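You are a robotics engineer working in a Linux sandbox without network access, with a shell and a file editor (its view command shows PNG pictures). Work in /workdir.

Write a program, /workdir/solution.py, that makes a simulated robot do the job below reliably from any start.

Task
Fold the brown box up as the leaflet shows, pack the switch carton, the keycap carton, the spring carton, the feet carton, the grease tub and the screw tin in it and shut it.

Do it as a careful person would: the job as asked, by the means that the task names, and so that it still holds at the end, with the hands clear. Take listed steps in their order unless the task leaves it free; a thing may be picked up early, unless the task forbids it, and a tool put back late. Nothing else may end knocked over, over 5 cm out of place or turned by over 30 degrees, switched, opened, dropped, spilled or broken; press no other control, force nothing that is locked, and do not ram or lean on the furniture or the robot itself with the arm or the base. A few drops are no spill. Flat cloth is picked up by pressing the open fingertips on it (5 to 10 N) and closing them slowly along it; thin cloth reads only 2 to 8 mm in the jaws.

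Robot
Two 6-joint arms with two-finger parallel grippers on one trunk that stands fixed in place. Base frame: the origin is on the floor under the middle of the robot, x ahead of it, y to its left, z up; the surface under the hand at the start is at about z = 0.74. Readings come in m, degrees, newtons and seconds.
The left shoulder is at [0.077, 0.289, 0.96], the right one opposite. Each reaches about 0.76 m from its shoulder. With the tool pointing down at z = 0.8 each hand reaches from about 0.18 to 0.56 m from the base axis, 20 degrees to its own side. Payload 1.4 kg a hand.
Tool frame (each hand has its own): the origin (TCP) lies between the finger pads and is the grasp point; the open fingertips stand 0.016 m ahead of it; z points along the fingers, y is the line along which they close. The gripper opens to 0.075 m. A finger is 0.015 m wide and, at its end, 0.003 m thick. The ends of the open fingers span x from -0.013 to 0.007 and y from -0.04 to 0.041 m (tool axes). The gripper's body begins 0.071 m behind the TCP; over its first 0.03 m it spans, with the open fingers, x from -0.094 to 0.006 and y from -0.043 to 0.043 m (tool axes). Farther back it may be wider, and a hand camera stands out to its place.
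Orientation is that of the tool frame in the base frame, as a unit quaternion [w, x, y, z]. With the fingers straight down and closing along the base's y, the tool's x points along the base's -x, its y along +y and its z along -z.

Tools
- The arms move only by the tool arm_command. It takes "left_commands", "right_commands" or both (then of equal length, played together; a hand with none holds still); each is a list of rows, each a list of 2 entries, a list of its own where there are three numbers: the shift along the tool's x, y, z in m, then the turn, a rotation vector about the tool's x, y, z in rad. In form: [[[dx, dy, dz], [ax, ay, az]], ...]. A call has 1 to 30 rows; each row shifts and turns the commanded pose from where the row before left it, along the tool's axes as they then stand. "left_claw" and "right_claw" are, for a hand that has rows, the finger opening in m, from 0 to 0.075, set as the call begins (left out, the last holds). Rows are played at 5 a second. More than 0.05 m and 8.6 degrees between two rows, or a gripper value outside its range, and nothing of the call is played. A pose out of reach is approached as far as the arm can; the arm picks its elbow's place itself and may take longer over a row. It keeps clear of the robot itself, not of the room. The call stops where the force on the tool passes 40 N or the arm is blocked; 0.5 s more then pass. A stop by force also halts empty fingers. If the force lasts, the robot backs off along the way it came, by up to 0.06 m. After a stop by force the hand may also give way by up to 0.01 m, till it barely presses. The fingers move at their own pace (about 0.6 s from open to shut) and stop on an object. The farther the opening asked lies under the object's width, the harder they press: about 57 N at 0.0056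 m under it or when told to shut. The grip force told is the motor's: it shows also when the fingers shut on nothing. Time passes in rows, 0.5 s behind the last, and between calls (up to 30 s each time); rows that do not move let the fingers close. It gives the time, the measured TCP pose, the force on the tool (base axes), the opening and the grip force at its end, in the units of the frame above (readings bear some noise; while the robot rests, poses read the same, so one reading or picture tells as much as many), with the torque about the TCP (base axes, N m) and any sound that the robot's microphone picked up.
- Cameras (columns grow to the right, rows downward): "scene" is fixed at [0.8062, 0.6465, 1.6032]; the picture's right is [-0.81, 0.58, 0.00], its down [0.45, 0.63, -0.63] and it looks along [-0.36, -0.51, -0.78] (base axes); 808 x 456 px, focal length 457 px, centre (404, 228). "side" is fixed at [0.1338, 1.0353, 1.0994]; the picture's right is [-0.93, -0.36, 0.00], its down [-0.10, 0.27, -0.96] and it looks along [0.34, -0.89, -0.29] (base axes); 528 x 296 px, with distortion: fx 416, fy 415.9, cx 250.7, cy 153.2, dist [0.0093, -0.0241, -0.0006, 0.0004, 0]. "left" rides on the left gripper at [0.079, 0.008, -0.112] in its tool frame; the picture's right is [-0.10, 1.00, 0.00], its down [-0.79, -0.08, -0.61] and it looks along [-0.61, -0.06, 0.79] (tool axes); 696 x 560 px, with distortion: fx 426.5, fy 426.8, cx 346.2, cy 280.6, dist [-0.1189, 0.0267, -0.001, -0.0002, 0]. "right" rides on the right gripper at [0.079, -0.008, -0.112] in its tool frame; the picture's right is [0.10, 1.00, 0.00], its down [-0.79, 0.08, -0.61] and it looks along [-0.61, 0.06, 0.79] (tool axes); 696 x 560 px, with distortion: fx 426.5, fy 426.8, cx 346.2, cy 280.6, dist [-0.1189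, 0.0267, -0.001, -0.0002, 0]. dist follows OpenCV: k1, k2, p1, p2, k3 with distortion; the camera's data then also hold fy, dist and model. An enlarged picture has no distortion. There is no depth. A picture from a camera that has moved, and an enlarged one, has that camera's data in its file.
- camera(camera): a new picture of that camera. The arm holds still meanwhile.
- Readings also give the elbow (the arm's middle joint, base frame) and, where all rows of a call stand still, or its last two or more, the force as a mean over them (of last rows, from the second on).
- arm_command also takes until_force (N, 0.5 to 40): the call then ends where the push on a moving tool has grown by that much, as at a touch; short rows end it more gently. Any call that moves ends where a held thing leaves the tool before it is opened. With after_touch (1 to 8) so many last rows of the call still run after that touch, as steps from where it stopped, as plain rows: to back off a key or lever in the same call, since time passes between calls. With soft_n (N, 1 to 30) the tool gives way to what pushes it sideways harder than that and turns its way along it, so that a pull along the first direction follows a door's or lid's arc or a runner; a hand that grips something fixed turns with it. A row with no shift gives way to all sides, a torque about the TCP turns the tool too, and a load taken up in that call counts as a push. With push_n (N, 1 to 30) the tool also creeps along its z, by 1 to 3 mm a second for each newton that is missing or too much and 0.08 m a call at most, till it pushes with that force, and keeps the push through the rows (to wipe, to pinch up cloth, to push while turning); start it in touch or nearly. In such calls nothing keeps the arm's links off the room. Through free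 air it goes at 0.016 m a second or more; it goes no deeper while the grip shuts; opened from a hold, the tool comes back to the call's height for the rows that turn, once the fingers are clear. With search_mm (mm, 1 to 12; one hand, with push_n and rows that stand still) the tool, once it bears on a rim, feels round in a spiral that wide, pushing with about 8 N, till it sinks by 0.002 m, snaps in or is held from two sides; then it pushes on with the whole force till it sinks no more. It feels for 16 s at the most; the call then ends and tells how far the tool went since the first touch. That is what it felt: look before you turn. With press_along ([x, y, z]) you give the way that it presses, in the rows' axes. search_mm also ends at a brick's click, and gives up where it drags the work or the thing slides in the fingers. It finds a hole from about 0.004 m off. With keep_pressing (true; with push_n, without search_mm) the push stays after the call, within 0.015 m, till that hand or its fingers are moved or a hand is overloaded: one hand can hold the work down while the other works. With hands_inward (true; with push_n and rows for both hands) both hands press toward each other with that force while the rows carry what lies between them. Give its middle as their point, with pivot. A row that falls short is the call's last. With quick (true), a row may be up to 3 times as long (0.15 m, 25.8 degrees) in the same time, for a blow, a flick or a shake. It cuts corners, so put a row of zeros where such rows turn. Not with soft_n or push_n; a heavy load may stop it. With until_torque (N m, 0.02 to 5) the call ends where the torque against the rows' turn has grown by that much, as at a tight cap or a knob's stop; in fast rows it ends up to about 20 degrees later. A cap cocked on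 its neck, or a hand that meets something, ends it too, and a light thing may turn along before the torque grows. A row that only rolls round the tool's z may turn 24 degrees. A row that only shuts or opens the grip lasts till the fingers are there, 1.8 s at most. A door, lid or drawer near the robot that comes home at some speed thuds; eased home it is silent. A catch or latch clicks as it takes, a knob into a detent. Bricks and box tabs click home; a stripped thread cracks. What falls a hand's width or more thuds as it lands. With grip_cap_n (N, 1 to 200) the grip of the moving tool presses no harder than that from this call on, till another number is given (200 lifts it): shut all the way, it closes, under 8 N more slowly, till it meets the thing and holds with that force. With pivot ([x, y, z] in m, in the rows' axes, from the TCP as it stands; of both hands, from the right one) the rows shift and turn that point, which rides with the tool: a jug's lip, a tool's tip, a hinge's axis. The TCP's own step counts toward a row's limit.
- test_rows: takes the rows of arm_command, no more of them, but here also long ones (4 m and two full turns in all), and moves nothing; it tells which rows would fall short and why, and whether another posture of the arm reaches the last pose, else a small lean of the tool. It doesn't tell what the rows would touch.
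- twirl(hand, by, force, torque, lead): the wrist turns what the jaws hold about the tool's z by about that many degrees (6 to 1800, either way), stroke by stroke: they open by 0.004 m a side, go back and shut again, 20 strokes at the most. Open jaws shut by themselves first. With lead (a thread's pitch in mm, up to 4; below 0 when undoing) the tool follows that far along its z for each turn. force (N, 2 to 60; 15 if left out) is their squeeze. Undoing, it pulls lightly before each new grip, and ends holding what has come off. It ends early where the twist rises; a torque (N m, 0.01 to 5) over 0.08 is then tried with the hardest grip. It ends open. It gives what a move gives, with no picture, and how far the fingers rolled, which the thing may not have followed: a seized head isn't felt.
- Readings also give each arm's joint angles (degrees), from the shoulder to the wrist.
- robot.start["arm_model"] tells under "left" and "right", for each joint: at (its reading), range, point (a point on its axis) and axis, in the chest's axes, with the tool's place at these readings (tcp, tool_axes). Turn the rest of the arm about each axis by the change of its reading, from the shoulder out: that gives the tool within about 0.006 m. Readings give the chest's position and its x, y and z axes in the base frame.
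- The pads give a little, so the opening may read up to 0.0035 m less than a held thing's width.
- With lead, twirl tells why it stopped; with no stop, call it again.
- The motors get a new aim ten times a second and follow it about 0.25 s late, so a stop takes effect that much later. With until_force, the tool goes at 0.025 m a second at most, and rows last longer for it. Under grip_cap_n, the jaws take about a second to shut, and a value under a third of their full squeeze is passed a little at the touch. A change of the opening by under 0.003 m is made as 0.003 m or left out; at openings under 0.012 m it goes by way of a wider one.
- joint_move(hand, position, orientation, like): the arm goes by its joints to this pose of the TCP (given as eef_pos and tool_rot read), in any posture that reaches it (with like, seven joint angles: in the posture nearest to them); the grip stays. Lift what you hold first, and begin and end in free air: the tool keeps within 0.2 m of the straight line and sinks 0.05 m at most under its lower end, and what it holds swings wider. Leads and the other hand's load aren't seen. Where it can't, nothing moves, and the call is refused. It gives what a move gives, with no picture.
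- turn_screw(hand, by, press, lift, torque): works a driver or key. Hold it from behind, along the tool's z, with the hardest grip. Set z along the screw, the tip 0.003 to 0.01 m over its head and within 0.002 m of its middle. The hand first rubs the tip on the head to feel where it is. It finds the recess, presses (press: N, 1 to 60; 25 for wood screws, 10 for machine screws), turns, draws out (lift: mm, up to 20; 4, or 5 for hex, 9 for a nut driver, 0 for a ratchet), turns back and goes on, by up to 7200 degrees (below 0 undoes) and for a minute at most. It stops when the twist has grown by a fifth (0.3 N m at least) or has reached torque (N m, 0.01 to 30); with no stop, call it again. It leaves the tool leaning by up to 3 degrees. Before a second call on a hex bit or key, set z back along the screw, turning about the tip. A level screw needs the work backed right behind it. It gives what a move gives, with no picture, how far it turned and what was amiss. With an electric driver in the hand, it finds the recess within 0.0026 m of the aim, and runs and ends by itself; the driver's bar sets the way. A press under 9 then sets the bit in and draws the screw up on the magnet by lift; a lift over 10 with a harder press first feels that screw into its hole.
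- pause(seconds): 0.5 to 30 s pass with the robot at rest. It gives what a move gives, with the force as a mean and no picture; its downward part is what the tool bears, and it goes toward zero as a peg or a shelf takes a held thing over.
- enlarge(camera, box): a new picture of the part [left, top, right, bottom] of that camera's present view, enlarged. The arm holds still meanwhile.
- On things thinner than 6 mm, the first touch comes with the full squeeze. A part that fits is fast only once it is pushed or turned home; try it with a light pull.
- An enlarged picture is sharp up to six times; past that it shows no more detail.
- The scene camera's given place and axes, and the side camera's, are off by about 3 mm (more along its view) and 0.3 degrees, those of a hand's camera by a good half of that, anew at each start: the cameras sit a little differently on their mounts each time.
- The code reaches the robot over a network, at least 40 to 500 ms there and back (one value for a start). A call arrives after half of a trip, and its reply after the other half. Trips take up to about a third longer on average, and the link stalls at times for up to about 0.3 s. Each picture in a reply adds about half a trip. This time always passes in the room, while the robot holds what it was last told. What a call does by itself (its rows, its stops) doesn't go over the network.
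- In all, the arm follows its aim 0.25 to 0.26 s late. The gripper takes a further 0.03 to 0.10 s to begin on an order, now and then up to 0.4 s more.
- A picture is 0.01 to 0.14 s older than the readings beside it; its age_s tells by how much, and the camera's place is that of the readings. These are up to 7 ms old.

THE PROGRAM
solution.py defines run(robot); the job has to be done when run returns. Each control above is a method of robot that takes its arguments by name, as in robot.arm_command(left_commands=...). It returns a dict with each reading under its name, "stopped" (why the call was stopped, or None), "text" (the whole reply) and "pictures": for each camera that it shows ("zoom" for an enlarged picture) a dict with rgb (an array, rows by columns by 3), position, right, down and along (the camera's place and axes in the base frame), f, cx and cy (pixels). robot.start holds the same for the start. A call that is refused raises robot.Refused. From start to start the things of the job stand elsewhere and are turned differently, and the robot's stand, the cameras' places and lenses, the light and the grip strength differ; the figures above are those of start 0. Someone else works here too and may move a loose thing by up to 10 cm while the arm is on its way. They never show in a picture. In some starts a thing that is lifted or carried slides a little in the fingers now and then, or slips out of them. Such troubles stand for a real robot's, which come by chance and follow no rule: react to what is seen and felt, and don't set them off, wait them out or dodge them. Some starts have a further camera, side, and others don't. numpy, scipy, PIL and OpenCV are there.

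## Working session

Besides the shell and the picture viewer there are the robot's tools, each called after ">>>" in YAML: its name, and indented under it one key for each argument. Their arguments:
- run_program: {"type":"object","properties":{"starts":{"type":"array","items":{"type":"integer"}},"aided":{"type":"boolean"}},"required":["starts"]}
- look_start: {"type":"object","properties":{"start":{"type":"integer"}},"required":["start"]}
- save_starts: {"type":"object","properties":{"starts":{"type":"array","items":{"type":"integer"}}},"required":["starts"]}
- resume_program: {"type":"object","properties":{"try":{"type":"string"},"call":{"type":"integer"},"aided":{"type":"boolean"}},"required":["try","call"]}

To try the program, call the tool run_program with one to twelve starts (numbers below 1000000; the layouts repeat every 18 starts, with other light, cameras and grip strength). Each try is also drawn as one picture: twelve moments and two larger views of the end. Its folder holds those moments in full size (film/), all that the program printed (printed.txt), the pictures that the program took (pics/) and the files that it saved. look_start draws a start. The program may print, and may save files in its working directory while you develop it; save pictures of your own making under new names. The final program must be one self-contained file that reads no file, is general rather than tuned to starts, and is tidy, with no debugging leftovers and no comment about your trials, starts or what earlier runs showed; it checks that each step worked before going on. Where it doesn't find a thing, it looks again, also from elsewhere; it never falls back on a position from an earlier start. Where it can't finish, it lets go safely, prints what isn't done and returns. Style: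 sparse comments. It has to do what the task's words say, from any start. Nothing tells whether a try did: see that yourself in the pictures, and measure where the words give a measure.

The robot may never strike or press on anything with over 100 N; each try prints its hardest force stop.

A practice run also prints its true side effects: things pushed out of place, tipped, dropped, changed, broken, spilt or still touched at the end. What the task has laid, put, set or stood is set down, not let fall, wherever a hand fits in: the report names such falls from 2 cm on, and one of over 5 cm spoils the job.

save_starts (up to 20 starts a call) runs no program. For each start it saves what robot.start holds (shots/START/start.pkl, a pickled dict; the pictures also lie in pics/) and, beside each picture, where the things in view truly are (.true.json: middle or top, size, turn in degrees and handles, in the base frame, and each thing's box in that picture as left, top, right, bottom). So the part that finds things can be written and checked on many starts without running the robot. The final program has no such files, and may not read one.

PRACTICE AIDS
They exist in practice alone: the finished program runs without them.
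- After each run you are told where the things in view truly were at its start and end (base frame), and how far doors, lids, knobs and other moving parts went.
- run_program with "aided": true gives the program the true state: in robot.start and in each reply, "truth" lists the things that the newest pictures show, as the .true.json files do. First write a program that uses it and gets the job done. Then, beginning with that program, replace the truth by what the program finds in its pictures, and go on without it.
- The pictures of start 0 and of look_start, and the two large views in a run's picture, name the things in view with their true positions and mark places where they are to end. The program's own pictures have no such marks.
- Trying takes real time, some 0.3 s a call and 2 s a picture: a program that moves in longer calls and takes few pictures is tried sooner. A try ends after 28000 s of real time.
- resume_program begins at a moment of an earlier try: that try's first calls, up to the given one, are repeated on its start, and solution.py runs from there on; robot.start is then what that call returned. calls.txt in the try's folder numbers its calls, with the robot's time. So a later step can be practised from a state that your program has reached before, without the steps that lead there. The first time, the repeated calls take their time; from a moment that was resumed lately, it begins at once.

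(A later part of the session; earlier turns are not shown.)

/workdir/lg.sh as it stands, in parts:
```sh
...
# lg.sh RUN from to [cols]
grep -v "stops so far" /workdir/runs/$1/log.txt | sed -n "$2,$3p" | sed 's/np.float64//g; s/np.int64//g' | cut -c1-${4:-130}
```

```bash
cd /workdir && for r in $(grep -l "overlap" runs/*/log.txt); do echo $r; grep "overlap\|^look\|  in " $r | sed 's/np.float64//g; s/F \[.*//; s/err.* \([a-z]*\( wing\)\?=\)/\1/' | cut -c1-110 | head -44; done | tail -92
```

```text
runs/023_start4/log.txt
look 151 0.83/176 0.89/45 [-2.4 -0.3 -0.4] far=1/1
      in [-5.6  0.7] out [59.  -2.2] open 64.7 grip 0.0 
      in [-5.7  0.7] out [59. -2.] open 64.7 grip 0.1 
      in [-5.2  1.1] out [52.4 -0.4] open 57.6 grip 9.4 
     turn 4 true 7.3 overlap 3.9 in [-6.36  0.9 ] open 57.4 grip 8.8 
     turn 10 true 14.1 overlap 3.9 in [-7.68  1.04] open 57.1 grip 7.2 
     turn 16 true 1.0 overlap 1.9 in [1.96 0.51] open 0.0 grip 5.5 
look 182 0.76/179 0.86/63 [-2.4 -0.4 -0.5] far=1/1
look 185 0.55/29 0.75/72 [-0.6 -0.3 -0.7] tuck=1/0
      in [-5.6  0.5] out [51.9 -1.8] open 57.5 grip 0.1 
      in [-6.7  0.7] out [50.8 -1.2] open 57.5 grip 0.2 
      in [-5.9  0.7] out [44.8 -0.3] open 50.7 grip 10.4 
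     turn 4 true 7.4 overlap 2.8 in [-6.3   1.03] open 50.5 grip 8.6 
     turn 10 true 14.1 overlap 3.1 in [-6.88  1.03] open 50.2 grip 7.2 
     turn 16 true 21.0 overlap 3.5 in [-7.09  1.19] open 49.8 grip 5.2 
     turn 22 true 5.4 overlap -4.8 in [-2.68  1.56] open 26.2 grip 0.1 
look 205 0.62/32 0.73/64 [ 0.3 -1.2 -0.2] tuck=4/5
look 208 0.92/179 0.47/48 [1.1 1.2 0.5] wing=0/0
      in [-7.3 -0.5] out [52.3 -2.8] open 59.6 grip 0.2 
      in [-6.7 -0.1] out [52.9 -1.4] open 59.6 grip 0.3 
      in [-5.6 -0.2] out [48.4 -0.2] open 54.0 grip 11.3 
     turn 4 true 7.9 overlap 3.1 in [-6.72  0.2 ] open 53.7 grip 10.4 
     turn 10 true 15.1 overlap 3.2 in [-6.55  0.55] open 52.5 grip 11.4 
     turn 16 true 2.6 overlap -6.7 in [-4.75  1.26] open 33.5 grip 0.1 
look 228 0.73/128 0.42/60 [3.  0.8 0.1] wing=-5/3
look 231 0.73/88 0.77/63 [-1.3  1.1 -1.6] wing=-1/0
      in [-8.4  0.4] out [49.6 -3.1] open 58.1 grip 0.3 
      in [-8.4  0.5] out [49.6 -3.2] open 58.1 grip 0.1 
      in [-1.4 -0.1] out [46.  -1.7] open 47.4 grip 6.9 
     turn 4 true 8.2 overlap 4.8 in [-2.94 -0.5 ] open 47.2 grip 5.0 
     turn 10 true 14.5 overlap 5.0 in [-2.43 -0.34] open 44.7 grip 9.6 
     turn 16 true 20.7 overlap 5.8 in [-4.08 -0.7 ] open 44.4 grip 7.9 
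     turn 22 true 26.7 overlap 6.8 in [-5.91 -1.21] open 44.2 grip 6.1 
     turn 28 true 32.7 overlap 8.4 in [-8.24 -2.42] open 43.9 grip 4.8 
      in [-0.7 -0.9] out [-0.7 -0.9] open 0.0 grip 30.3 
look 272 0.75/96 0.75/68 [-0.1  0.3  0.9] wing=8/10
runs/024_start4/log.txt
look 151 0.80/176 0.91/46 [-1.9 -0.3 -0.5] far=1/1
      in [-6.6  0.5] out [58.5 -2.2] open 65.1 grip 0.0 
      in [-6.5  0.6] out [58.4 -1.8] open 65.0 grip 0.2 
      in [-5.2  1. ] out [52.1 -0.5] open 57.4 grip 7.4 
      in [-5.2  1. ] out [52.1 -0.5] open 57.4 grip 6.6 
     turn 10 true 13.6 overlap 3.6 in [-7.63  0.99] open 56.9 grip 4.8 
     turn 16 true 19.1 overlap 3.2 in [-8.95  0.85] open 56.6 grip 3.7 
     turn 22 true 3.2 overlap -15.7 in [-10.25   0.4 ] open 55.7 grip 0.1 
      in [-10.5   0.4] out [41.5 20.2] open 55.7 grip 0.1 
look 182 0.80/184 0.86/64 [-2.  -0.5 -0.4] far=3/3
look 185 0.62/29 0.77/70 [-1.  -0.5 -0.8] tuck=1/0
      in [-5.5  0.6] out [51.9 -1.7] open 57.4 grip 0.1 
      in [-6.1  0.8] out [51.2 -1.3] open 57.4 grip 0.0 
      in [-5.3  0.8] out [46.7 -0.5] open 52.0 grip 3.1 
      in [-4.4  0.8] out [46.4 -0.1] open 50.8 grip 10.9 
     turn 10 true 14.2 overlap 3.6 in [-5.34  1.08] open 50.3 grip 7.6 
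     turn 16 true 21.2 overlap 3.7 in [-5.84  1.25] open 49.9 grip 4.9 
     turn 22 true 27.7 overlap 3.7 in [-6.23  1.27] open 49.5 grip 2.2 
      in [-6.2  1.3] out [39.8 19.2] open 49.4 grip 2.8 
look 207 0.57/28 0.63/59 [ 0.5 -0.5 -0.5] tuck=3/11
look 210 0.83/181 0.41/50 [1.1 1.1 0.6] wing=-1/0
      in [-3.7 -0.3] out [53.7 -2.5] open 57.5 grip 0.7 
      in [-3.4 -0.4] out [54.1 -1.8] open 57.5 grip 0.2 
      in [-2.8 -0.3] out [48.8 -0.3] open 51.6 grip 6.8 
      in [-3.5 -0.2] out [51.   0.2] open 54.5 grip 0.0 
      in [-2.9  0. ] out [48.7  0.2] open 51.6 grip 6.3 
     turn 10 true 0.2 overlap -8.5 in [-4.18  0.74] open 50.2 grip 0.0 
     turn 16 true 0.2 overlap -14.1 in [-4.9   1.31] open 50.0 grip 0.0 
     turn 22 true 0.2 overlap -19.3 in [-5.62  1.61] open 50.0 grip 0.1 
      in [-5.6  1.6] out [40.4 21. ] open 49.9 grip 0.2 
look 233 0.63/124 0.33/53 [2.2 1.3 0. ] wing=-6/0
look 236 0.67/94 0.84/63 [-1.7  0.4 -1.1] wing=-1/0
      in [-4.4  0.3] out [52.6 -2.2] open 57.0 grip 0.2 
      in [-4.5  0.4] out [52.5 -1.6] open 57.0 grip 0.2 
      in [-4.1  0.3] out [44.9 -1.2] open 49.0 grip 6.1 
      in [-4.   0.2] out [48. -1.] open 52.0 grip 0.0 
      in [-3.8  0.3] out [45.1 -0.9] open 49.0 grip 11.0 
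     turn 10 true 13.8 overlap 3.9 in [-5.6   0.24] open 48.4 grip 8.1 
     turn 16 true 0.6 overlap -10.8 in [-6.78  0.44] open 46.7 grip 0.0 
     turn 22 true 0.6 overlap -14.6 in [-8.25 -0.26] open 46.6 grip 0.1 
      in [-8.6 -0.5] out [34.9 16.3] open 46.6 grip 0.0 
look 264 0.67/98 0.82/68 [-1.2 -0.3  0.4] wing=-0/1
```

```bash
cd /workdir && wc -l *.py | tail -50 && cat fold.py
```

```text
    18 e3.py
    26 e4.py
    25 e5.py
    28 e6.py
    20 e7.py
    25 e8.py
     7 e9.py
    47 exp1.py
    42 exp2.py
   545 fold.py
   481 fold_old.py
   367 job.py
   132 kin.py
     3 lib.py
   234 pack.py
   449 see.py
  2311 solution.py
     8 sum.py
    20 t1.py
    10 t10.py
    14 t11.py
    25 t12.py
    11 t13.py
     8 t14.py
     6 t15.py
    13 t16.py
    16 t17.py
    25 t18.py
    16 t19.py
    33 t2.py
    19 t20.py
     8 t21.py
    20 t22.py
    15 t23.py
    13 t24.py
     9 t25.py
    23 t26.py
    32 t27.py
    22 t28.py
    25 t3.py
    17 t4.py
    48 t5.py
    13 t6.py
    31 t7.py
    14 t8.py
    13 t9.py
   135 things.py
    13 v.py
    28 vis.py
  6197 total


# ---------------------------------------------------------------- folding

WALLED = {"near": 90, "far": 90, "front": 90, "rim": 82, "inner": 98, "near front ear": 90, "far front ear": 90}
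STATIONS = {"sides": (0.385, 0.215, 22), "ears": (0.39, 0.21, -8), "front": (0.385, 0.19, -6), "roll": (0.39, 0.115, 1),
            "near wing": (0.42, 0.105, 12), "far wing": (0.375, 0.125, 50), "packing": (0.385, 0.1, -4)}
CRADLE = 0.068


def stationed(box, station):
    return box.but(zip(PLACE, STATIONS[station] + (0, 0, 0)))


def apart(a, b):
    """About how far a corner of the base lies from its place in another state."""
    return math.hypot(a["x"] - b["x"], a["y"] - b["y"]) + 0.13 * math.radians(abs(a["yaw"] - b["yaw"]))


def blend(a, b, u):
    return a.but({key: a[key] + u * (b[key] - a[key]) for key in a})


def tipped(box, degrees):
    """The box tipped about its back crease so that its front rises, or for less than 0 about its front crease."""
    rise = 0.0815 * math.sin(math.radians(abs(degrees)))
    return box.but(roll=-degrees, z=rise, back=box["back"] + max(degrees, 0))


def bent(box, name, by):
    """The box with a panel turned further; creases in a row share the turn."""
    names = lineage(name)[:-1] if name in ("inner", "tuck") else [name]
    return box.but({name: box[name] + by / len(names) for name in names})


def face(box, name, r, off=0.0):
    """The point of a panel's outer face r (mm) from the middle of its crease, or off (mm) outside it."""
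    return apply(crease(box, name), (polar(r, box[name]) + polar(1.5 + off, box[name] - 90)) / 1000)


class Grasp:
    """A hand's hold on a panel by its faces: r from the crease, along it, slanting toward its end."""

    def __init__(self, name, r, along, slant, flip, inset=0.0):
        self.name, self.r, self.along, self.slant, self.flip, self.inset = name, r, along, slant, flip, inset

    def like(self, box, T, inset):
        """This hold with the hand turned as at pose T."""
        grasps = [Grasp(self.name, self.r, self.along, slant, flip, inset) for slant in range(-30, 31, 5) for flip in (1, -1)]
        return max(grasps, key=lambda grasp: np.trace(grasp.tool(box)[:3, :3].T @ T[:3, :3]))

    def __repr__(self):
        return str((self.r, self.along, self.slant, self.flip))

    def tool(self, box, back=0.0, aside=0.0):
        degrees = box[self.name]
        return crease(box, self.name) @ at(polar(self.r, degrees, self.along) + polar(aside - self.inset, degrees - 90),
                                           astride(degrees, self.flip * self.slant, self.flip), TIP + EZ * back / 1000)


def wall_grasps(name):
    r, inset = (22, 3.5) if name == "front" else (33, 0.0)
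    return [(0.1 * abs(slant) + 0.03 * abs(along), Grasp(name, r, along, slant, flip, inset))
            for along in (0, -25, 25, -45, 45) for slant in (0, 10, -10, 20, -20, 30, -30) for flip in (1, -1)]


class Folder(Worker):
    def __init__(self, robot):
        super().__init__(robot)
        self.holds = {}

    def hook(self, name):
        """One fingertip holds the card down by the crease while the other lifts the panel by its edge."""
        rig, rest = self.rig, max(self.box[name], 0.0)
        inside, flat = 7.0, rest < 7
        span = polar(width(name), rest)[0] + inside
        wide = span + 6
        level = 90 - math.degrees((3.2 if flat else 1.0) / wide)

        def tool(way, opening, degrees, lift=0.0):
            along, lean, flip = way[:3]
            return crease(self.box, name) @ at((-inside, along, 1.5 + lift), astride(degrees, lean, flip), corner(lean, -flip * opening / 2))

        clear = polar(width(name), rest)[2] + 25
        options = [(0.2 * abs(way[1]) + 0.02 * abs(way[0]) - 0.4 * way[3], arm, way,
                    [(tool(way, wide, level, clear), wide / 1000, self.box), (tool(way, wide, level), wide / 1000, self.box),
                     (tool(way, wide + 10, 90 + way[3]), (wide + 10) / 1000, self.box.but({name: rest + way[3]}))])
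                   for arm in (self.left, self.right)
                   for way in itertools.product((0, -25, 25, -50, 50), (0, 10, -10, 20, -20, 30), (1, -1),
                                                (22,) if flat else (55, 48, 42, 35, 28, 22))]
        arm, way = self.choose(options, (name, PANELS[name][0], "table"), f"the {name} panel's edge")
        arm.contact = corner(way[1], -way[2] * wide / 2)
        self.approach(arm, lambda: (tool(way, wide, level, clear), wide / 1000), **{name: 3})
        rig.move(arm, tool(way, wide, level, 7), step=0.015)
        rig.settle(arm)
        rig.move(arm, tool(way, wide, level), step=0.003)
        rig.press(arm, -16 * EZ, 4)
        if flat:
            fingers = (inv(crease(self.box, name)) @ arm.now)[:3, 2]
            level = math.degrees(math.atan2(-fingers[2], -fingers[0])) - 0.1
            rig.move(arm, tool(way, wide, level))
        tilt(self, arm, name)
        rig.play({arm: [tool(way, span, level)] * 7}, {arm: 0.0}, grip_cap_n=5 if flat else 6)
        shut = 1000 * arm.opening
        arm.contact = corner(way[1], -way[2] * shut / 2)
        if flat or rest > 20:
            rig.grip(arm, (shut - (1.5 if flat else 3)) / 1000, 2, grip_cap_n=200)
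        tilt(self, arm, name)
        for turn in (13, way[3]) if flat else way[3:]:
            rig.move(arm, tool(way, shut, 90 + turn), degrees=2.5, push=-13 * EZ)
            if not self.grips(arm):
                break
            self.pause(9)
            tilt(self, arm, name)
            if self.grips(arm):
                self.box[name] = settled(self.box[name], rest + 1.15 * turn, 9)
        loose = min(shut + 16, 1000 * OPEN)
        rig.play({arm: [tool(way, loose, 90 + turn)] * 3}, {arm: loose / 1000}, grip_cap_n=200)
        rig.press(arm, 0 * EZ, 4)
        rig.move(arm, tool(way, loose, 90 + turn, 10), tool(way, loose, 90 + turn / 3, polar(width(name), self.box[name])[2] + 25), step=0.015)
        self.look(arm, **{name: 6})

    def grips(self, arm):
        return arm.opening > 0.001 and self.rig.reply[arm.name + "_grasp_force"] > 0.8

    def pinch(self, grasps, plans, aheads=(0,), arms=None, spots=None, avoid=None, also=()):
        """Takes a panel by its faces, so that one of the plans (cost, states of the box) can follow.

        grasps holds (cost, grasp); the hand may come at a low panel steeper, by one of aheads (degrees).
        With spots, the other hand first holds the box down at one of them."""
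        rig, name = self.rig, grasps[0][1].name

        def onset(grasp, ahead, back):
            turned, sine = self.box.but({name: self.box[name] + ahead}), math.sin(math.radians(ahead))
            if abs(grasp.slant) > 50:
                return shifted(grasp.tool(turned, back), -self.box.panels()[name][:3, 2] * grasp.r * sine / 1000), 0.024 + 0.0004 * ahead
            return grasp.tool(turned, back, 0.5 * (grasp.r + width(name)) * sine), 0.024 + 0.0004 * ahead

        options = [(cost + more + 0.25 * ahead, arm, (grasp, ahead, plan),
                    [onset(grasp, ahead, back) + (self.box,) for back in (40, 0)] + [(grasp.tool(box), CARD, box) for box in plan])
                   for arm in arms or (self.left, self.right) for cost, grasp in grasps for more, plan in plans for ahead in aheads]
        if grasps[0][1].inset:
            also = ("rim", "inner", "near front ear", "far front ear")
        arm, (grasp, ahead, plan) = self.choose(options, (name,) + also, f"the {name} panel", [] if spots else avoid)
        if spots:
            poses = [onset(grasp, ahead, back)[0] for back in (40, 0)] + [grasp.tool(box, back) for box in plan for back in (0, 45)]
            self.weigh(self.other(arm), spots, 9, arm.hull(poses) + arm.hull())
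        arm.contact = TIP
        self.approach(arm, lambda: onset(grasp, ahead, 40), **{name: 3})
        rig.move(arm, onset(grasp, ahead, 0)[0], step=0.012)
        self.box = bent(self.box, name, ahead)
        shut = grasp.tool(self.box)
        self.holds[arm] = grasp
        rig.play({arm: line(arm.goal, shut, 0.008) + [shut] * 3}, {arm: 0.0}, grip_cap_n=200)
        state(self, arm)
        self.check_holds()
        return arm, plan

    def check_holds(self):
        for arm, grasp in self.holds.items():
            if not self.grips(arm) or arm.opening > 0.007 + 0.002 * grasp.inset:
                raise Trouble(f"the {arm.name} hand has no hold on the {grasp.name} panel")

    def steer(self, arms, box, pushes=None, step=0.01, degrees=4.0):
        """Brings the box to a new state by the panels that these arms hold."""
        n = 2
        for arm in arms:
            ends = [self.holds[arm].tool(blend(self.box, box, u)) for u in np.linspace(0, 1, 5)]
            n = max(n, math.ceil(sum(len(line(A, B, step / 10, degrees / 10)) for A, B in zip(ends[:-1], ends[1:])) / 10))
        states = [blend(self.box, box, (i + 1) / n) for i in range(n)]
        self.rig.play({arm: list(map(self.holds[arm].tool, states)) for arm in arms}, {}, pushes)
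        self.box = Box(box)
        self.check_holds()

    def release(self, arm):
        self.rig.press(arm, 0 * EZ, 4)
        self.rig.grip(arm, 0.026 + 0.002 * self.holds.pop(arm).inset)
        self.withdraw(arm)

    def carry(self, arm, station):
        goal = stationed(self.box, station)
        if apart(self.box, goal) > 0.01:
            self.rig.press(arm, 0 * EZ, 4)
            self.steer([arm], goal, step=0.006, degrees=2)
            self.look()

    def bring(self, station, within=0.015):
        """Draws the box to a station by whichever wall a hand gets at."""
        walls = ["front"] if "front" in self.locked else []
        walls += [name for name in ("near", "far") if self.box[name] > 65]
        for _ in range(3):
            goal = stationed(self.box, station)
            if apart(self.box, goal) < within:
                return
            plans = [(40 * (1 - part), [blend(self.box, goal, u * part) for u in (0.5, 1)]) for part in (1, 0.5)]
            for name in walls:
                with contextlib.suppress(NoWay):
                    arm, plan = self.pinch(wall_grasps(name), plans)
                    break
            else:
                raise NoWay("no hand gets at the box")
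            self.steer([arm], self.box.but({key: plan[1][key] for key in PLACE}), step=0.006, degrees=2)
            self.release(arm)
            self.look(arm)
            self.rest(arm)

    def hold(self, arm, station, force=10):
        """The arm holds the box down at a station: the left by the near side, the right by the finished front wall."""
        if arm not in self.holds:
            self.bring(station, 0.06)
            if arm is self.left:
                back = np.sign(crease(self.box, "near")[:3, 1] @ self.box.frame[:3, 1])
                grasps = [(0.2 * (20 - slant), Grasp("near", 33, 40 * back, -slant * back, flip)) for slant in (20, 10, 0) for flip in (1, -1)]
                states = [tipped(stationed(self.box, station), 14), stationed(self.box, "roll")]
            else:
                grasps = wall_grasps("front")
                states = [tipped(stationed(self.box, station), -16)] + [stationed(self.box, name) for name in ("near wing", "far wing", "packing")]
            self.pinch(grasps, [(0, states)], arms=[arm])
        self.carry(arm, station)
        self.rig.press(arm, -force * EZ, 4)

    def overbend(self, arm, name, to):
        """Holds a pinched panel far over till its crease has given, and brings it back to where it will stay."""
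        rest = self.box[name]
        self.steer([arm], self.box.but({name: to}), {arm: 0 * EZ}, degrees=3)
        snap(self, f'{name} {to}', 1000 * apply(inv(self.box.frame), arm.now[:3, 3]), 0.3); state(self, arm)
        self.pause(18)
        self.steer([arm], self.box.but({name: settled(min(rest, 90), to, 99)}), degrees=6)

    def side(self, name):
        """Raises a side wall, draws the blank to its station by it, and bends it over so far that it stays upright."""
        for _ in range(12):
            rest = self.box[name]
            if rest > 85:
                return
            upright = self.box.but({name: 90})
            placed = stationed(self.box, "sides").but({name: 90})
            plans = [(1.5 * (153 - to), [upright, blend(upright, placed, 0.5)] + [placed.but({name: a}) for a in (90, 120, to)])
                     for to in (153, 150, 146)]
            try:
                if rest < 25:
                    raise NoWay("too low to pinch")
                arm, plan = self.pinch(wall_grasps(name), plans, (5, 15, 25, 32) if rest < 70 else (0,), [self.left])
            except NoWay:
                self.hook(name) if rest <= 65 else self.bring("sides")
                continue
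            self.steer([arm], self.box.but({name: 90}), {arm: -4 * EZ})
            self.carry(arm, "sides")
            self.box[name] = 90
            self.overbend(arm, name, plan[-1][name])
            self.release(arm)
            self.look(arm, **{name: 6})
        raise Trouble(f"the {name} side won't stay up")

    def sides(self):
        self.side("near")
        self.side("far")

    def bend(self, name, grasps, least, angles, aheads=(0,), yields=(), **more):
        """Bends a standing panel far over, so that it springs back to least degrees or more."""
        for _ in range(4):
            rest = self.box[name]
            if rest >= least:
                break
            plans = [(angles[0] - to, [self.box.but(yields if a > 125 else (), **{name: a}) for a in np.linspace(max(rest, aheads[-1]), to, 5)])
                     for to in angles]
            arm, plan = self.pinch(grasps, plans, aheads, [self.left], **more)
            self.overbend(arm, name, plan[-1][name])
            self.release(arm)
            self.look(arm, **{name: 8})
        if self.box[name] < least - 4:
            raise Trouble(f"the {name} won't stay folded")
        self.locked.add(name)

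    def ears(self):
        for side, across in (("near", 1), ("far", -1)):
            names = [name for name in offspring(side)[1:] if name not in self.locked]
            if names and self.weight is None:
                self.bring("ears")
            for name in names:
                if self.weight is None or name == names[0]:
                    self.rest(self.left)
                up = np.sign(crease(self.box, name)[2, 1])
                grasps = [(0.2 * abs(lean), Grasp(name, r, 8 * up, -up * (90 + lean), flip))
                          for r in (38, 33) for lean in (0, 10, -10, -20, -30) for flip in (1, -1)]
                self.bend(name, grasps, 83, (152, 148, 144), spots=[("inner", across * x, -172) for x in (75, 40, 0)])
        self.rest(self.left)
        self.rest(self.right)

    def front(self):
        """The left hand tips the box so that the right can take the flat front by its faces and raise it."""
        rig, left, right = self.rig, self.left, self.right
        if self.box["front"] > 30:
            return
        self.hold(left, "front", 0)
        flat = self.box
        self.steer([left], tipped(flat, 14), {left: 1.0 * EZ}, degrees=2)
        self.look(roll=3, pitch=2, z=0.004, front=2, back=3)
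        flat = flat.but({key: self.box[key] for key in ("x", "y", "yaw")})
        grasps = [(0.1 * abs(slant) + 0.05 * abs(along), Grasp("inner", 30, along, slant, flip))
                  for along in (0, -20, 20, -40, 40) for slant in (0, 15, -15, 30, -30) for flip in (1, -1)]
        plans = [(-1.0 * less, [flat.but(front=40, rim=3, inner=7), flat.but(front=90, inner=less)]) for less in (0, -6, -12, -18)]
        half, up = self.pinch(grasps, plans, (20, 27, 34), [right])[1]
        right.contact = TIP + 0.037 * EZ
        self.steer([left, right], half, {left: -12 * EZ, right: 3 * half.panels()["front"][:3, 2]})
        for u in np.minimum(np.arange(1, 33) / 18, 1):
            box = blend(half, up, u)
            rig.track(right, self.holds[right].tool(box), [(box.panels()["front"][:3, 2], 0, 7)], share=0.4)
        self.box = up
        snap(self, 'front up', size=0.4); state(self, left); state(self, right)
        self.steer([right], up.but(front=settled(0, 90, 99)), {right: 0 * EZ, left: -12 * EZ})
        right.contact = TIP
        self.release(right)
        self.rest(right)
        self.look(front=8, rim=3, inner=8)
        if self.box["front"] < 30:
            raise Trouble("the front wall won't stay up")

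    def roll(self):
        """A finger rolls the inner wall over the ears, with the other finger behind the front wall."""
        rig, arm = self.rig, self.right

        def begin():
            return self.box["front"] + self.box["rim"] + self.box["inner"]

        def shape(slope):
            front, rim = (np.interp(slope, (min(begin(), 114), 115, 165, 180, 225, 270), values) for values in (
                (self.box["front"], 90, 90, 86, 88, 90), (self.box["rim"], 14, 58, 70, 85, 90)))
            return self.box.but(front=front, rim=rim, inner=slope - front - rim)

        def hand(slope):
            return [np.interp(slope, (50, 130, 180, 200, 225, 240), values) for values in (
                (42, 30, 22, 18, 7, 0), (27, 27, 29, 30, 35, 39), (0.01, 0.05, 0.05, 0.045, 0.037, 0.031))]

        def tool(way, slope, back=0.0):
            (along, slant, flip), (lean, r, opening), box = way, hand(slope), shape(slope)
            point = polar(r, box["inner"], along) + polar(1.5 + back, box["inner"] - 90)
            R = box.frame[:3, :3] @ rot(EX, lean) @ rot(EY, slant) @ frame(-EZ, flip * EY)
            return at(1000 * apply(crease(box, "inner"), point / 1000), R, TIP + EY * flip * opening / 2)

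        options = [(0.1 * abs(way[1]) + 0.05 * abs(way[0]), arm, way,
                    [(tool(way, slope), hand(slope)[2], shape(slope)) for slope in (begin(), 115, 165, 200, 240)])
                   for way in itertools.product((0, -15, 15, 30), (0, -10, 10, -20), (1, -1))]
        way = self.choose(options, ("front", "rim", "inner", "near front ear", "far front ear"), "the inner wall")[1]
        self.approach(arm, lambda: (tool(way, begin(), 20) @ pose(-0.02 * EZ), hand(begin())[2]), front=3, rim=3, inner=3)
        rig.move(arm, tool(way, begin(), 12), tool(way, begin(), 4), step=0.008)
        inward = self.box.frame[:3, 1]
        for slope in np.r_[np.arange(begin() + 5, 163, 5.5), np.arange(165, 241, 3.75)]:
            least, most = (np.interp(slope, (130, 160, 175, 230), values) for values in ((0, 0, -2, -2), (2, 1, 0, 1)))
            arm.contact = TIP + EY * way[2] * arm.opening / 2
            rig.track(arm, tool(way, slope), [(inward, least, most), (EZ, -8 if slope < 222 else -3, 2)], hand(slope)[2], 0.4)
            if slope in (195,): state(self, arm); snap(self, f'{slope:.0f}', (0, -70, 30), 0.25)
        self.box = shape(270)
        return Grasp("front", 17, way[0] * crease(self.box, "front")[:3, 1] @ self.box.frame[:3, 0], 0, 1).like(self.box, arm.goal, 3.5)

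    def lock(self, grasp):
        """Squeezes the inner wall over the base, then lets it sink till its tabs click into their slots."""
        rig, arm = self.rig, self.right
        arm.contact, rig.clicks = TIP, 0
        for pull in (3, 6, 9):
            rig.play({arm: [grasp.tool(self.box, 0, -9)] * 2}, pushes={arm: pull * EZ})
            rig.play({arm: [grasp.tool(self.box, 0, -4)] + [grasp.tool(self.box)] * 4}, {arm: 0.0}, grip_cap_n=200)
            state(self, arm)
            if arm.opening < 0.0125:
                break
            rig.grip(arm, 0.028)
        for _ in range(3):
            rig.press(arm, 0 * EZ)
            rig.grip(arm, 0.0, 6, grip_cap_n=10)
            rig.press(arm, -18 * EZ, 4)
            rig.grip(arm, 0.0, 2, grip_cap_n=200)
            state(self, arm); snap(self, 'down', (0, -70, 30), 0.25)
            if rig.clicks >= 2:
                break
        self.holds[arm] = grasp

    def wall(self):
        """Makes the double front wall."""
        self.front()
        self.hold(self.left, "roll")
        self.lock(self.roll())
        for arm in (self.right, self.left):
            self.release(arm)
            self.rest(arm)
        self.box.update(WALLED)
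        if self.rig.clicks < 2:
            self.look(front=15, rim=15, inner=15)
            if self.box["front"] + self.box["rim"] + self.box["inner"] < 262:
                raise Trouble("the tabs are not in their slots")
            self.box.update(WALLED)
        self.locked.update(WALLED)
        self.look()

    def back(self):
        """The right hand tips the box by its front wall, so that the left can take the flat lid by its tuck and raise it."""
        left, right = self.left, self.right
        if self.box["back"] + self.box["lid"] > 45:
            return
        self.hold(right, "roll", 2)
        flat = self.box
        self.steer([right], tipped(flat, -16), degrees=2)
        self.look(roll=3, pitch=2, z=0.004, back=3, lid=3, tuck=3)
        flat = flat.but({key: self.box[key] for key in ("x", "y", "yaw")})
        grasps = [(0.1 * abs(slant) + 0.05 * abs(along), Grasp("tuck", 24, along, slant, flip))
                  for along in (0, -25, 25, -50, 50) for slant in (0, 15, -15, 30, -30, 45, -45) for flip in (1, -1)]
        plans = [(90 - to, [flat.but(back=35, lid=8, tuck=6), flat.but(back=to, lid=12, tuck=8), flat.but(back=42, lid=to - 22, tuck=4)])
                 for to in (88, 82, 76)]
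        avoid = right.hull([right.goal, self.holds[right].tool(flat)])
        half, up, bowed = self.pinch(grasps, plans, (10, 17, 24, 31), [left], avoid=avoid)[1]
        self.steer([left, right], half, {right: -10 * EZ, left: half.panels()["back"][:3, :3] @ (0, 1.5, 0.8)})
        self.steer([left], up, {left: up.panels()["back"][:3, :3] @ (0, 2, 0.7)})
        self.pause(14)
        snap(self, 'back up', (0, 100, 50), 0.5); state(self, left); state(self, right)
        self.steer([left], bowed, {left: bowed.panels()["lid"][:3, :3] @ (0, -3, 0.8)})
        self.pause(14)
        self.steer([left], up.but(back=settled(0, up["back"], 99) - 10, lid=settled(0, bowed["lid"], 99) - 3, tuck=2), {left: 0 * EZ})
        self.release(left)
        self.rest(left)
        self.look(back=8, lid=8, tuck=4)
        if self.box["back"] + self.box["lid"] < 45:
            raise Trouble("the lid won't stay up")

    def wings(self):
        for name in ("near wing", "far wing"):
            if name not in self.locked:
                self.hold(self.right, name)
                top = np.sign(crease(self.box, name)[:3, 1] @ self.box.panels()["lid"][:3, 1])
                grasps = [(0.3 * abs(slant - 75), Grasp(name, 36, 62 * top, -slant * top, top)) for slant in range(65, 101, 5)]
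                self.bend(name, grasps, 86, (160, 155, 150), (0, 15, 30, 38, 45), dict(tuck=-30), also=("lid", "tuck"))
                self.rest(self.left)

    def tuck(self):
        """Bends the tuck only so far that it will still press on the inner wall and keep the lid shut."""
        if self.box["tuck"] > 50:
            return
        self.hold(self.right, "near wing")
        loose = self.box
        grasps = [(0.1 * abs(slant) + 0.05 * abs(along), Grasp("tuck", 24, along, slant, flip))
                  for along in (0, -25, 25) for slant in (0, 15, -15, 30, -30) for flip in (1, -1)]
        plans = [(0.3 * (35 - slope), [loose.but(back=slope - 10, lid=10, tuck=114), loose.but(tuck=66)]) for slope in (35, 27, 20, 14)]
        arm, (low, free) = self.pinch(grasps, plans, (0, 10, 20), [self.left])
        self.steer([arm], low, degrees=3)
        snap(self, 'tuck', (0, 150, 50), 0.5); state(self, arm)
        self.pause(14)
        self.steer([arm], free, degrees=4)
        self.release(arm)
        self.rest(arm)
        self.look(back=8, lid=8, tuck=8)
        if self.box["tuck"] < 50:
            raise Trouble("the tuck won't stay folded")

    def poke(self, point, lean, way, opening=0.0):
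        """The pose in which the front finger touches a point, leaning toward the box's back; way is slant and flip."""
        R = self.box.frame[:3, :3] @ rot(EX, lean) @ rot(EY, way[0]) @ frame(-EZ, way[1] * EY)
        return at(1000 * point, R, TIP - EY * way[1] * opening / 2)

    def prop(self):
        """The right hand plants its shut fingers on the table against the front, so that the box can't slide that way."""
        arm = self.right

        def tool(way, off):
            return self.poke(apply(self.box.frame, np.array([0, -86 - off, off - 1.5]) / 1000), way[2], way)

        options = [(0.1 * abs(way[0]) + 0.3 * abs(way[2] - 50), arm, way, [(tool(way, off), 0, self.box) for off in (35, 2)])
                   for way in itertools.product((0, 15, -15, 30, -30), (1, -1), (40, 50, 58))]
        way = self.choose(options, ("table", "base", "front"), "the foot of the box")[1]
        arm.contact = TIP
        self.approach(arm, lambda: (tool(way, 35), 0.0))
        self.rig.move(arm, tool(way, 6), tool(way, 0), step=0.008)
        self.rig.press(arm, -9 * EZ, 4)
        self.weight = arm

    def cradle(self, way, box, off=0.0):
        """The pose with one fingertip on the lid and the other, if the hand can lean that far, behind the back wall."""
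        upper = face(box, "lid", 67 - 10 * math.cos(math.radians(box["lid"])), off)
        span = (upper - face(box, "back", 43, off)) @ box.frame[:3, :3]
        return self.poke(upper, -min(way[2], math.degrees(math.atan2(span[2], -span[1]))), way, CRADLE)

    def lower(self):
        """The left hand rights the back wall, then leads the wings in between the sides."""
        rig, arm, loose = self.rig, self.left, self.box
        corners = [loose] + [loose.but(back=max(back, loose["back"]), lid=max(lid, loose["lid"]))
                             for back, lid in ((68, 48), (90, 32), (90, 32), (90, 68), (90, 68))]
        states = [blend(a, b, (i + 1) / n) for a, b, n in zip(corners, corners[1:], (12, 8, 4, 14, 3)) for i in range(n)]
        options = [(0.2 * abs(way[0]) + 0.5 * abs(way[2] - 66), arm, way,
                    [(self.cradle(way, loose, 15), CRADLE, loose)]
                    + [(self.cradle(way, box), CRADLE, box) for box in states[::4] + [loose.but(back=90, lid=90, tuck=90)]])
                   for way in itertools.product((0, 10, -10, 20, -20, 30, -30), (1, -1), (56, 60, 66))]
        way = self.choose(options, ("lid", "back"), "the lid's back")[1]
        arm.contact = TIP
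        self.travel(arm, self.cradle(way, loose, 15), CRADLE)
        rig.move(arm, self.cradle(way, loose), step=0.008)
        for i, box in enumerate(states):
            rig.track(arm, self.cradle(way, box), [(-loose.frame[:3, 1], 0, np.interp(box["lid"], (55, 68), (4, 1))), (EZ, -5, 3)])
            if i in (23,): snap(self, f'lower {i}', (0, 50, 60), 0.3); state(self, arm)
        self.box = states[-1]
        return way

    def insert(self, hold):
        """A right fingertip folds the tuck while the left hand lowers it in behind the inner wall."""
        rig, left, right = self.rig, self.left, self.right
        self.unweigh()

        def tool(way, box, off=0.0):
            return self.poke(face(box, "tuck", 27, off), 45, way)

        def course():
            return self.box.but(lid=68, tuck=112), self.box.but(lid=78, tuck=102)

        options = [(0.1 * abs(way[0]), right, way, [(tool(way, self.box, 25), 0, self.box)] + [(tool(way, box), 0, box) for box in course()])
                   for way in itertools.product((0, 10, -10, 20, -20), (1, -1))]
        way = self.choose(options, ("tuck", "lid", "rim", "inner", "front"), "the tuck")[1]
        self.approach(right, lambda: (tool(way, self.box, 25), 0.0), lid=4, tuck=4)
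        folded, entered = course()
        inward = self.box.frame[:3, 1]
        rig.move(right, tool(way, self.box, 4), step=0.006)
        for a, b, n in ((self.box, folded, 10), (folded, folded, 3), (folded, entered, 6)):
            for u in np.arange(1, n + 1) / n:
                box = blend(a, b, u)
                rig.track(right, tool(way, box), [(inward, 0, 6), (EZ, -3, 2)], share=0.7)
                rig.track(left, self.cradle(hold, box), [(inward, *[inward @ left.push] * 2), (EZ, -9, 2)])
            if a is b: snap(self, 'tucking', (0, -40, 60), 0.25); state(self, right); state(self, left)
        self.box = entered
        rig.play({right: [right.goal] * 4}, pushes={right: 0 * EZ, left: left.push * EZ})
        self.withdraw(right, 0.025)
        for u in np.linspace(0, 1, 8):
            rig.track(left, self.cradle(hold, entered.but(lid=78 + 10 * u)), [(EZ, -10, 2)])
        self.box = entered.but(lid=90, tuck=90)
        state(self, left)
        self.pause(15)
        rig.press(left, 0 * EZ, 4)
        self.withdraw(left)

    def shut(self):
        if self.box["back"] + self.box["lid"] > 176:
            return
        self.bring("packing", 0.03)
        self.prop()
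        self.insert(self.lower())
        self.rest(self.left)
        self.rest(self.right)
        self.pause(10)
        self.look(back=3, lid=10, tuck=4)
        if self.box["back"] + self.box["lid"] < 176:
            raise Trouble("the lid doesn't stay shut")
```

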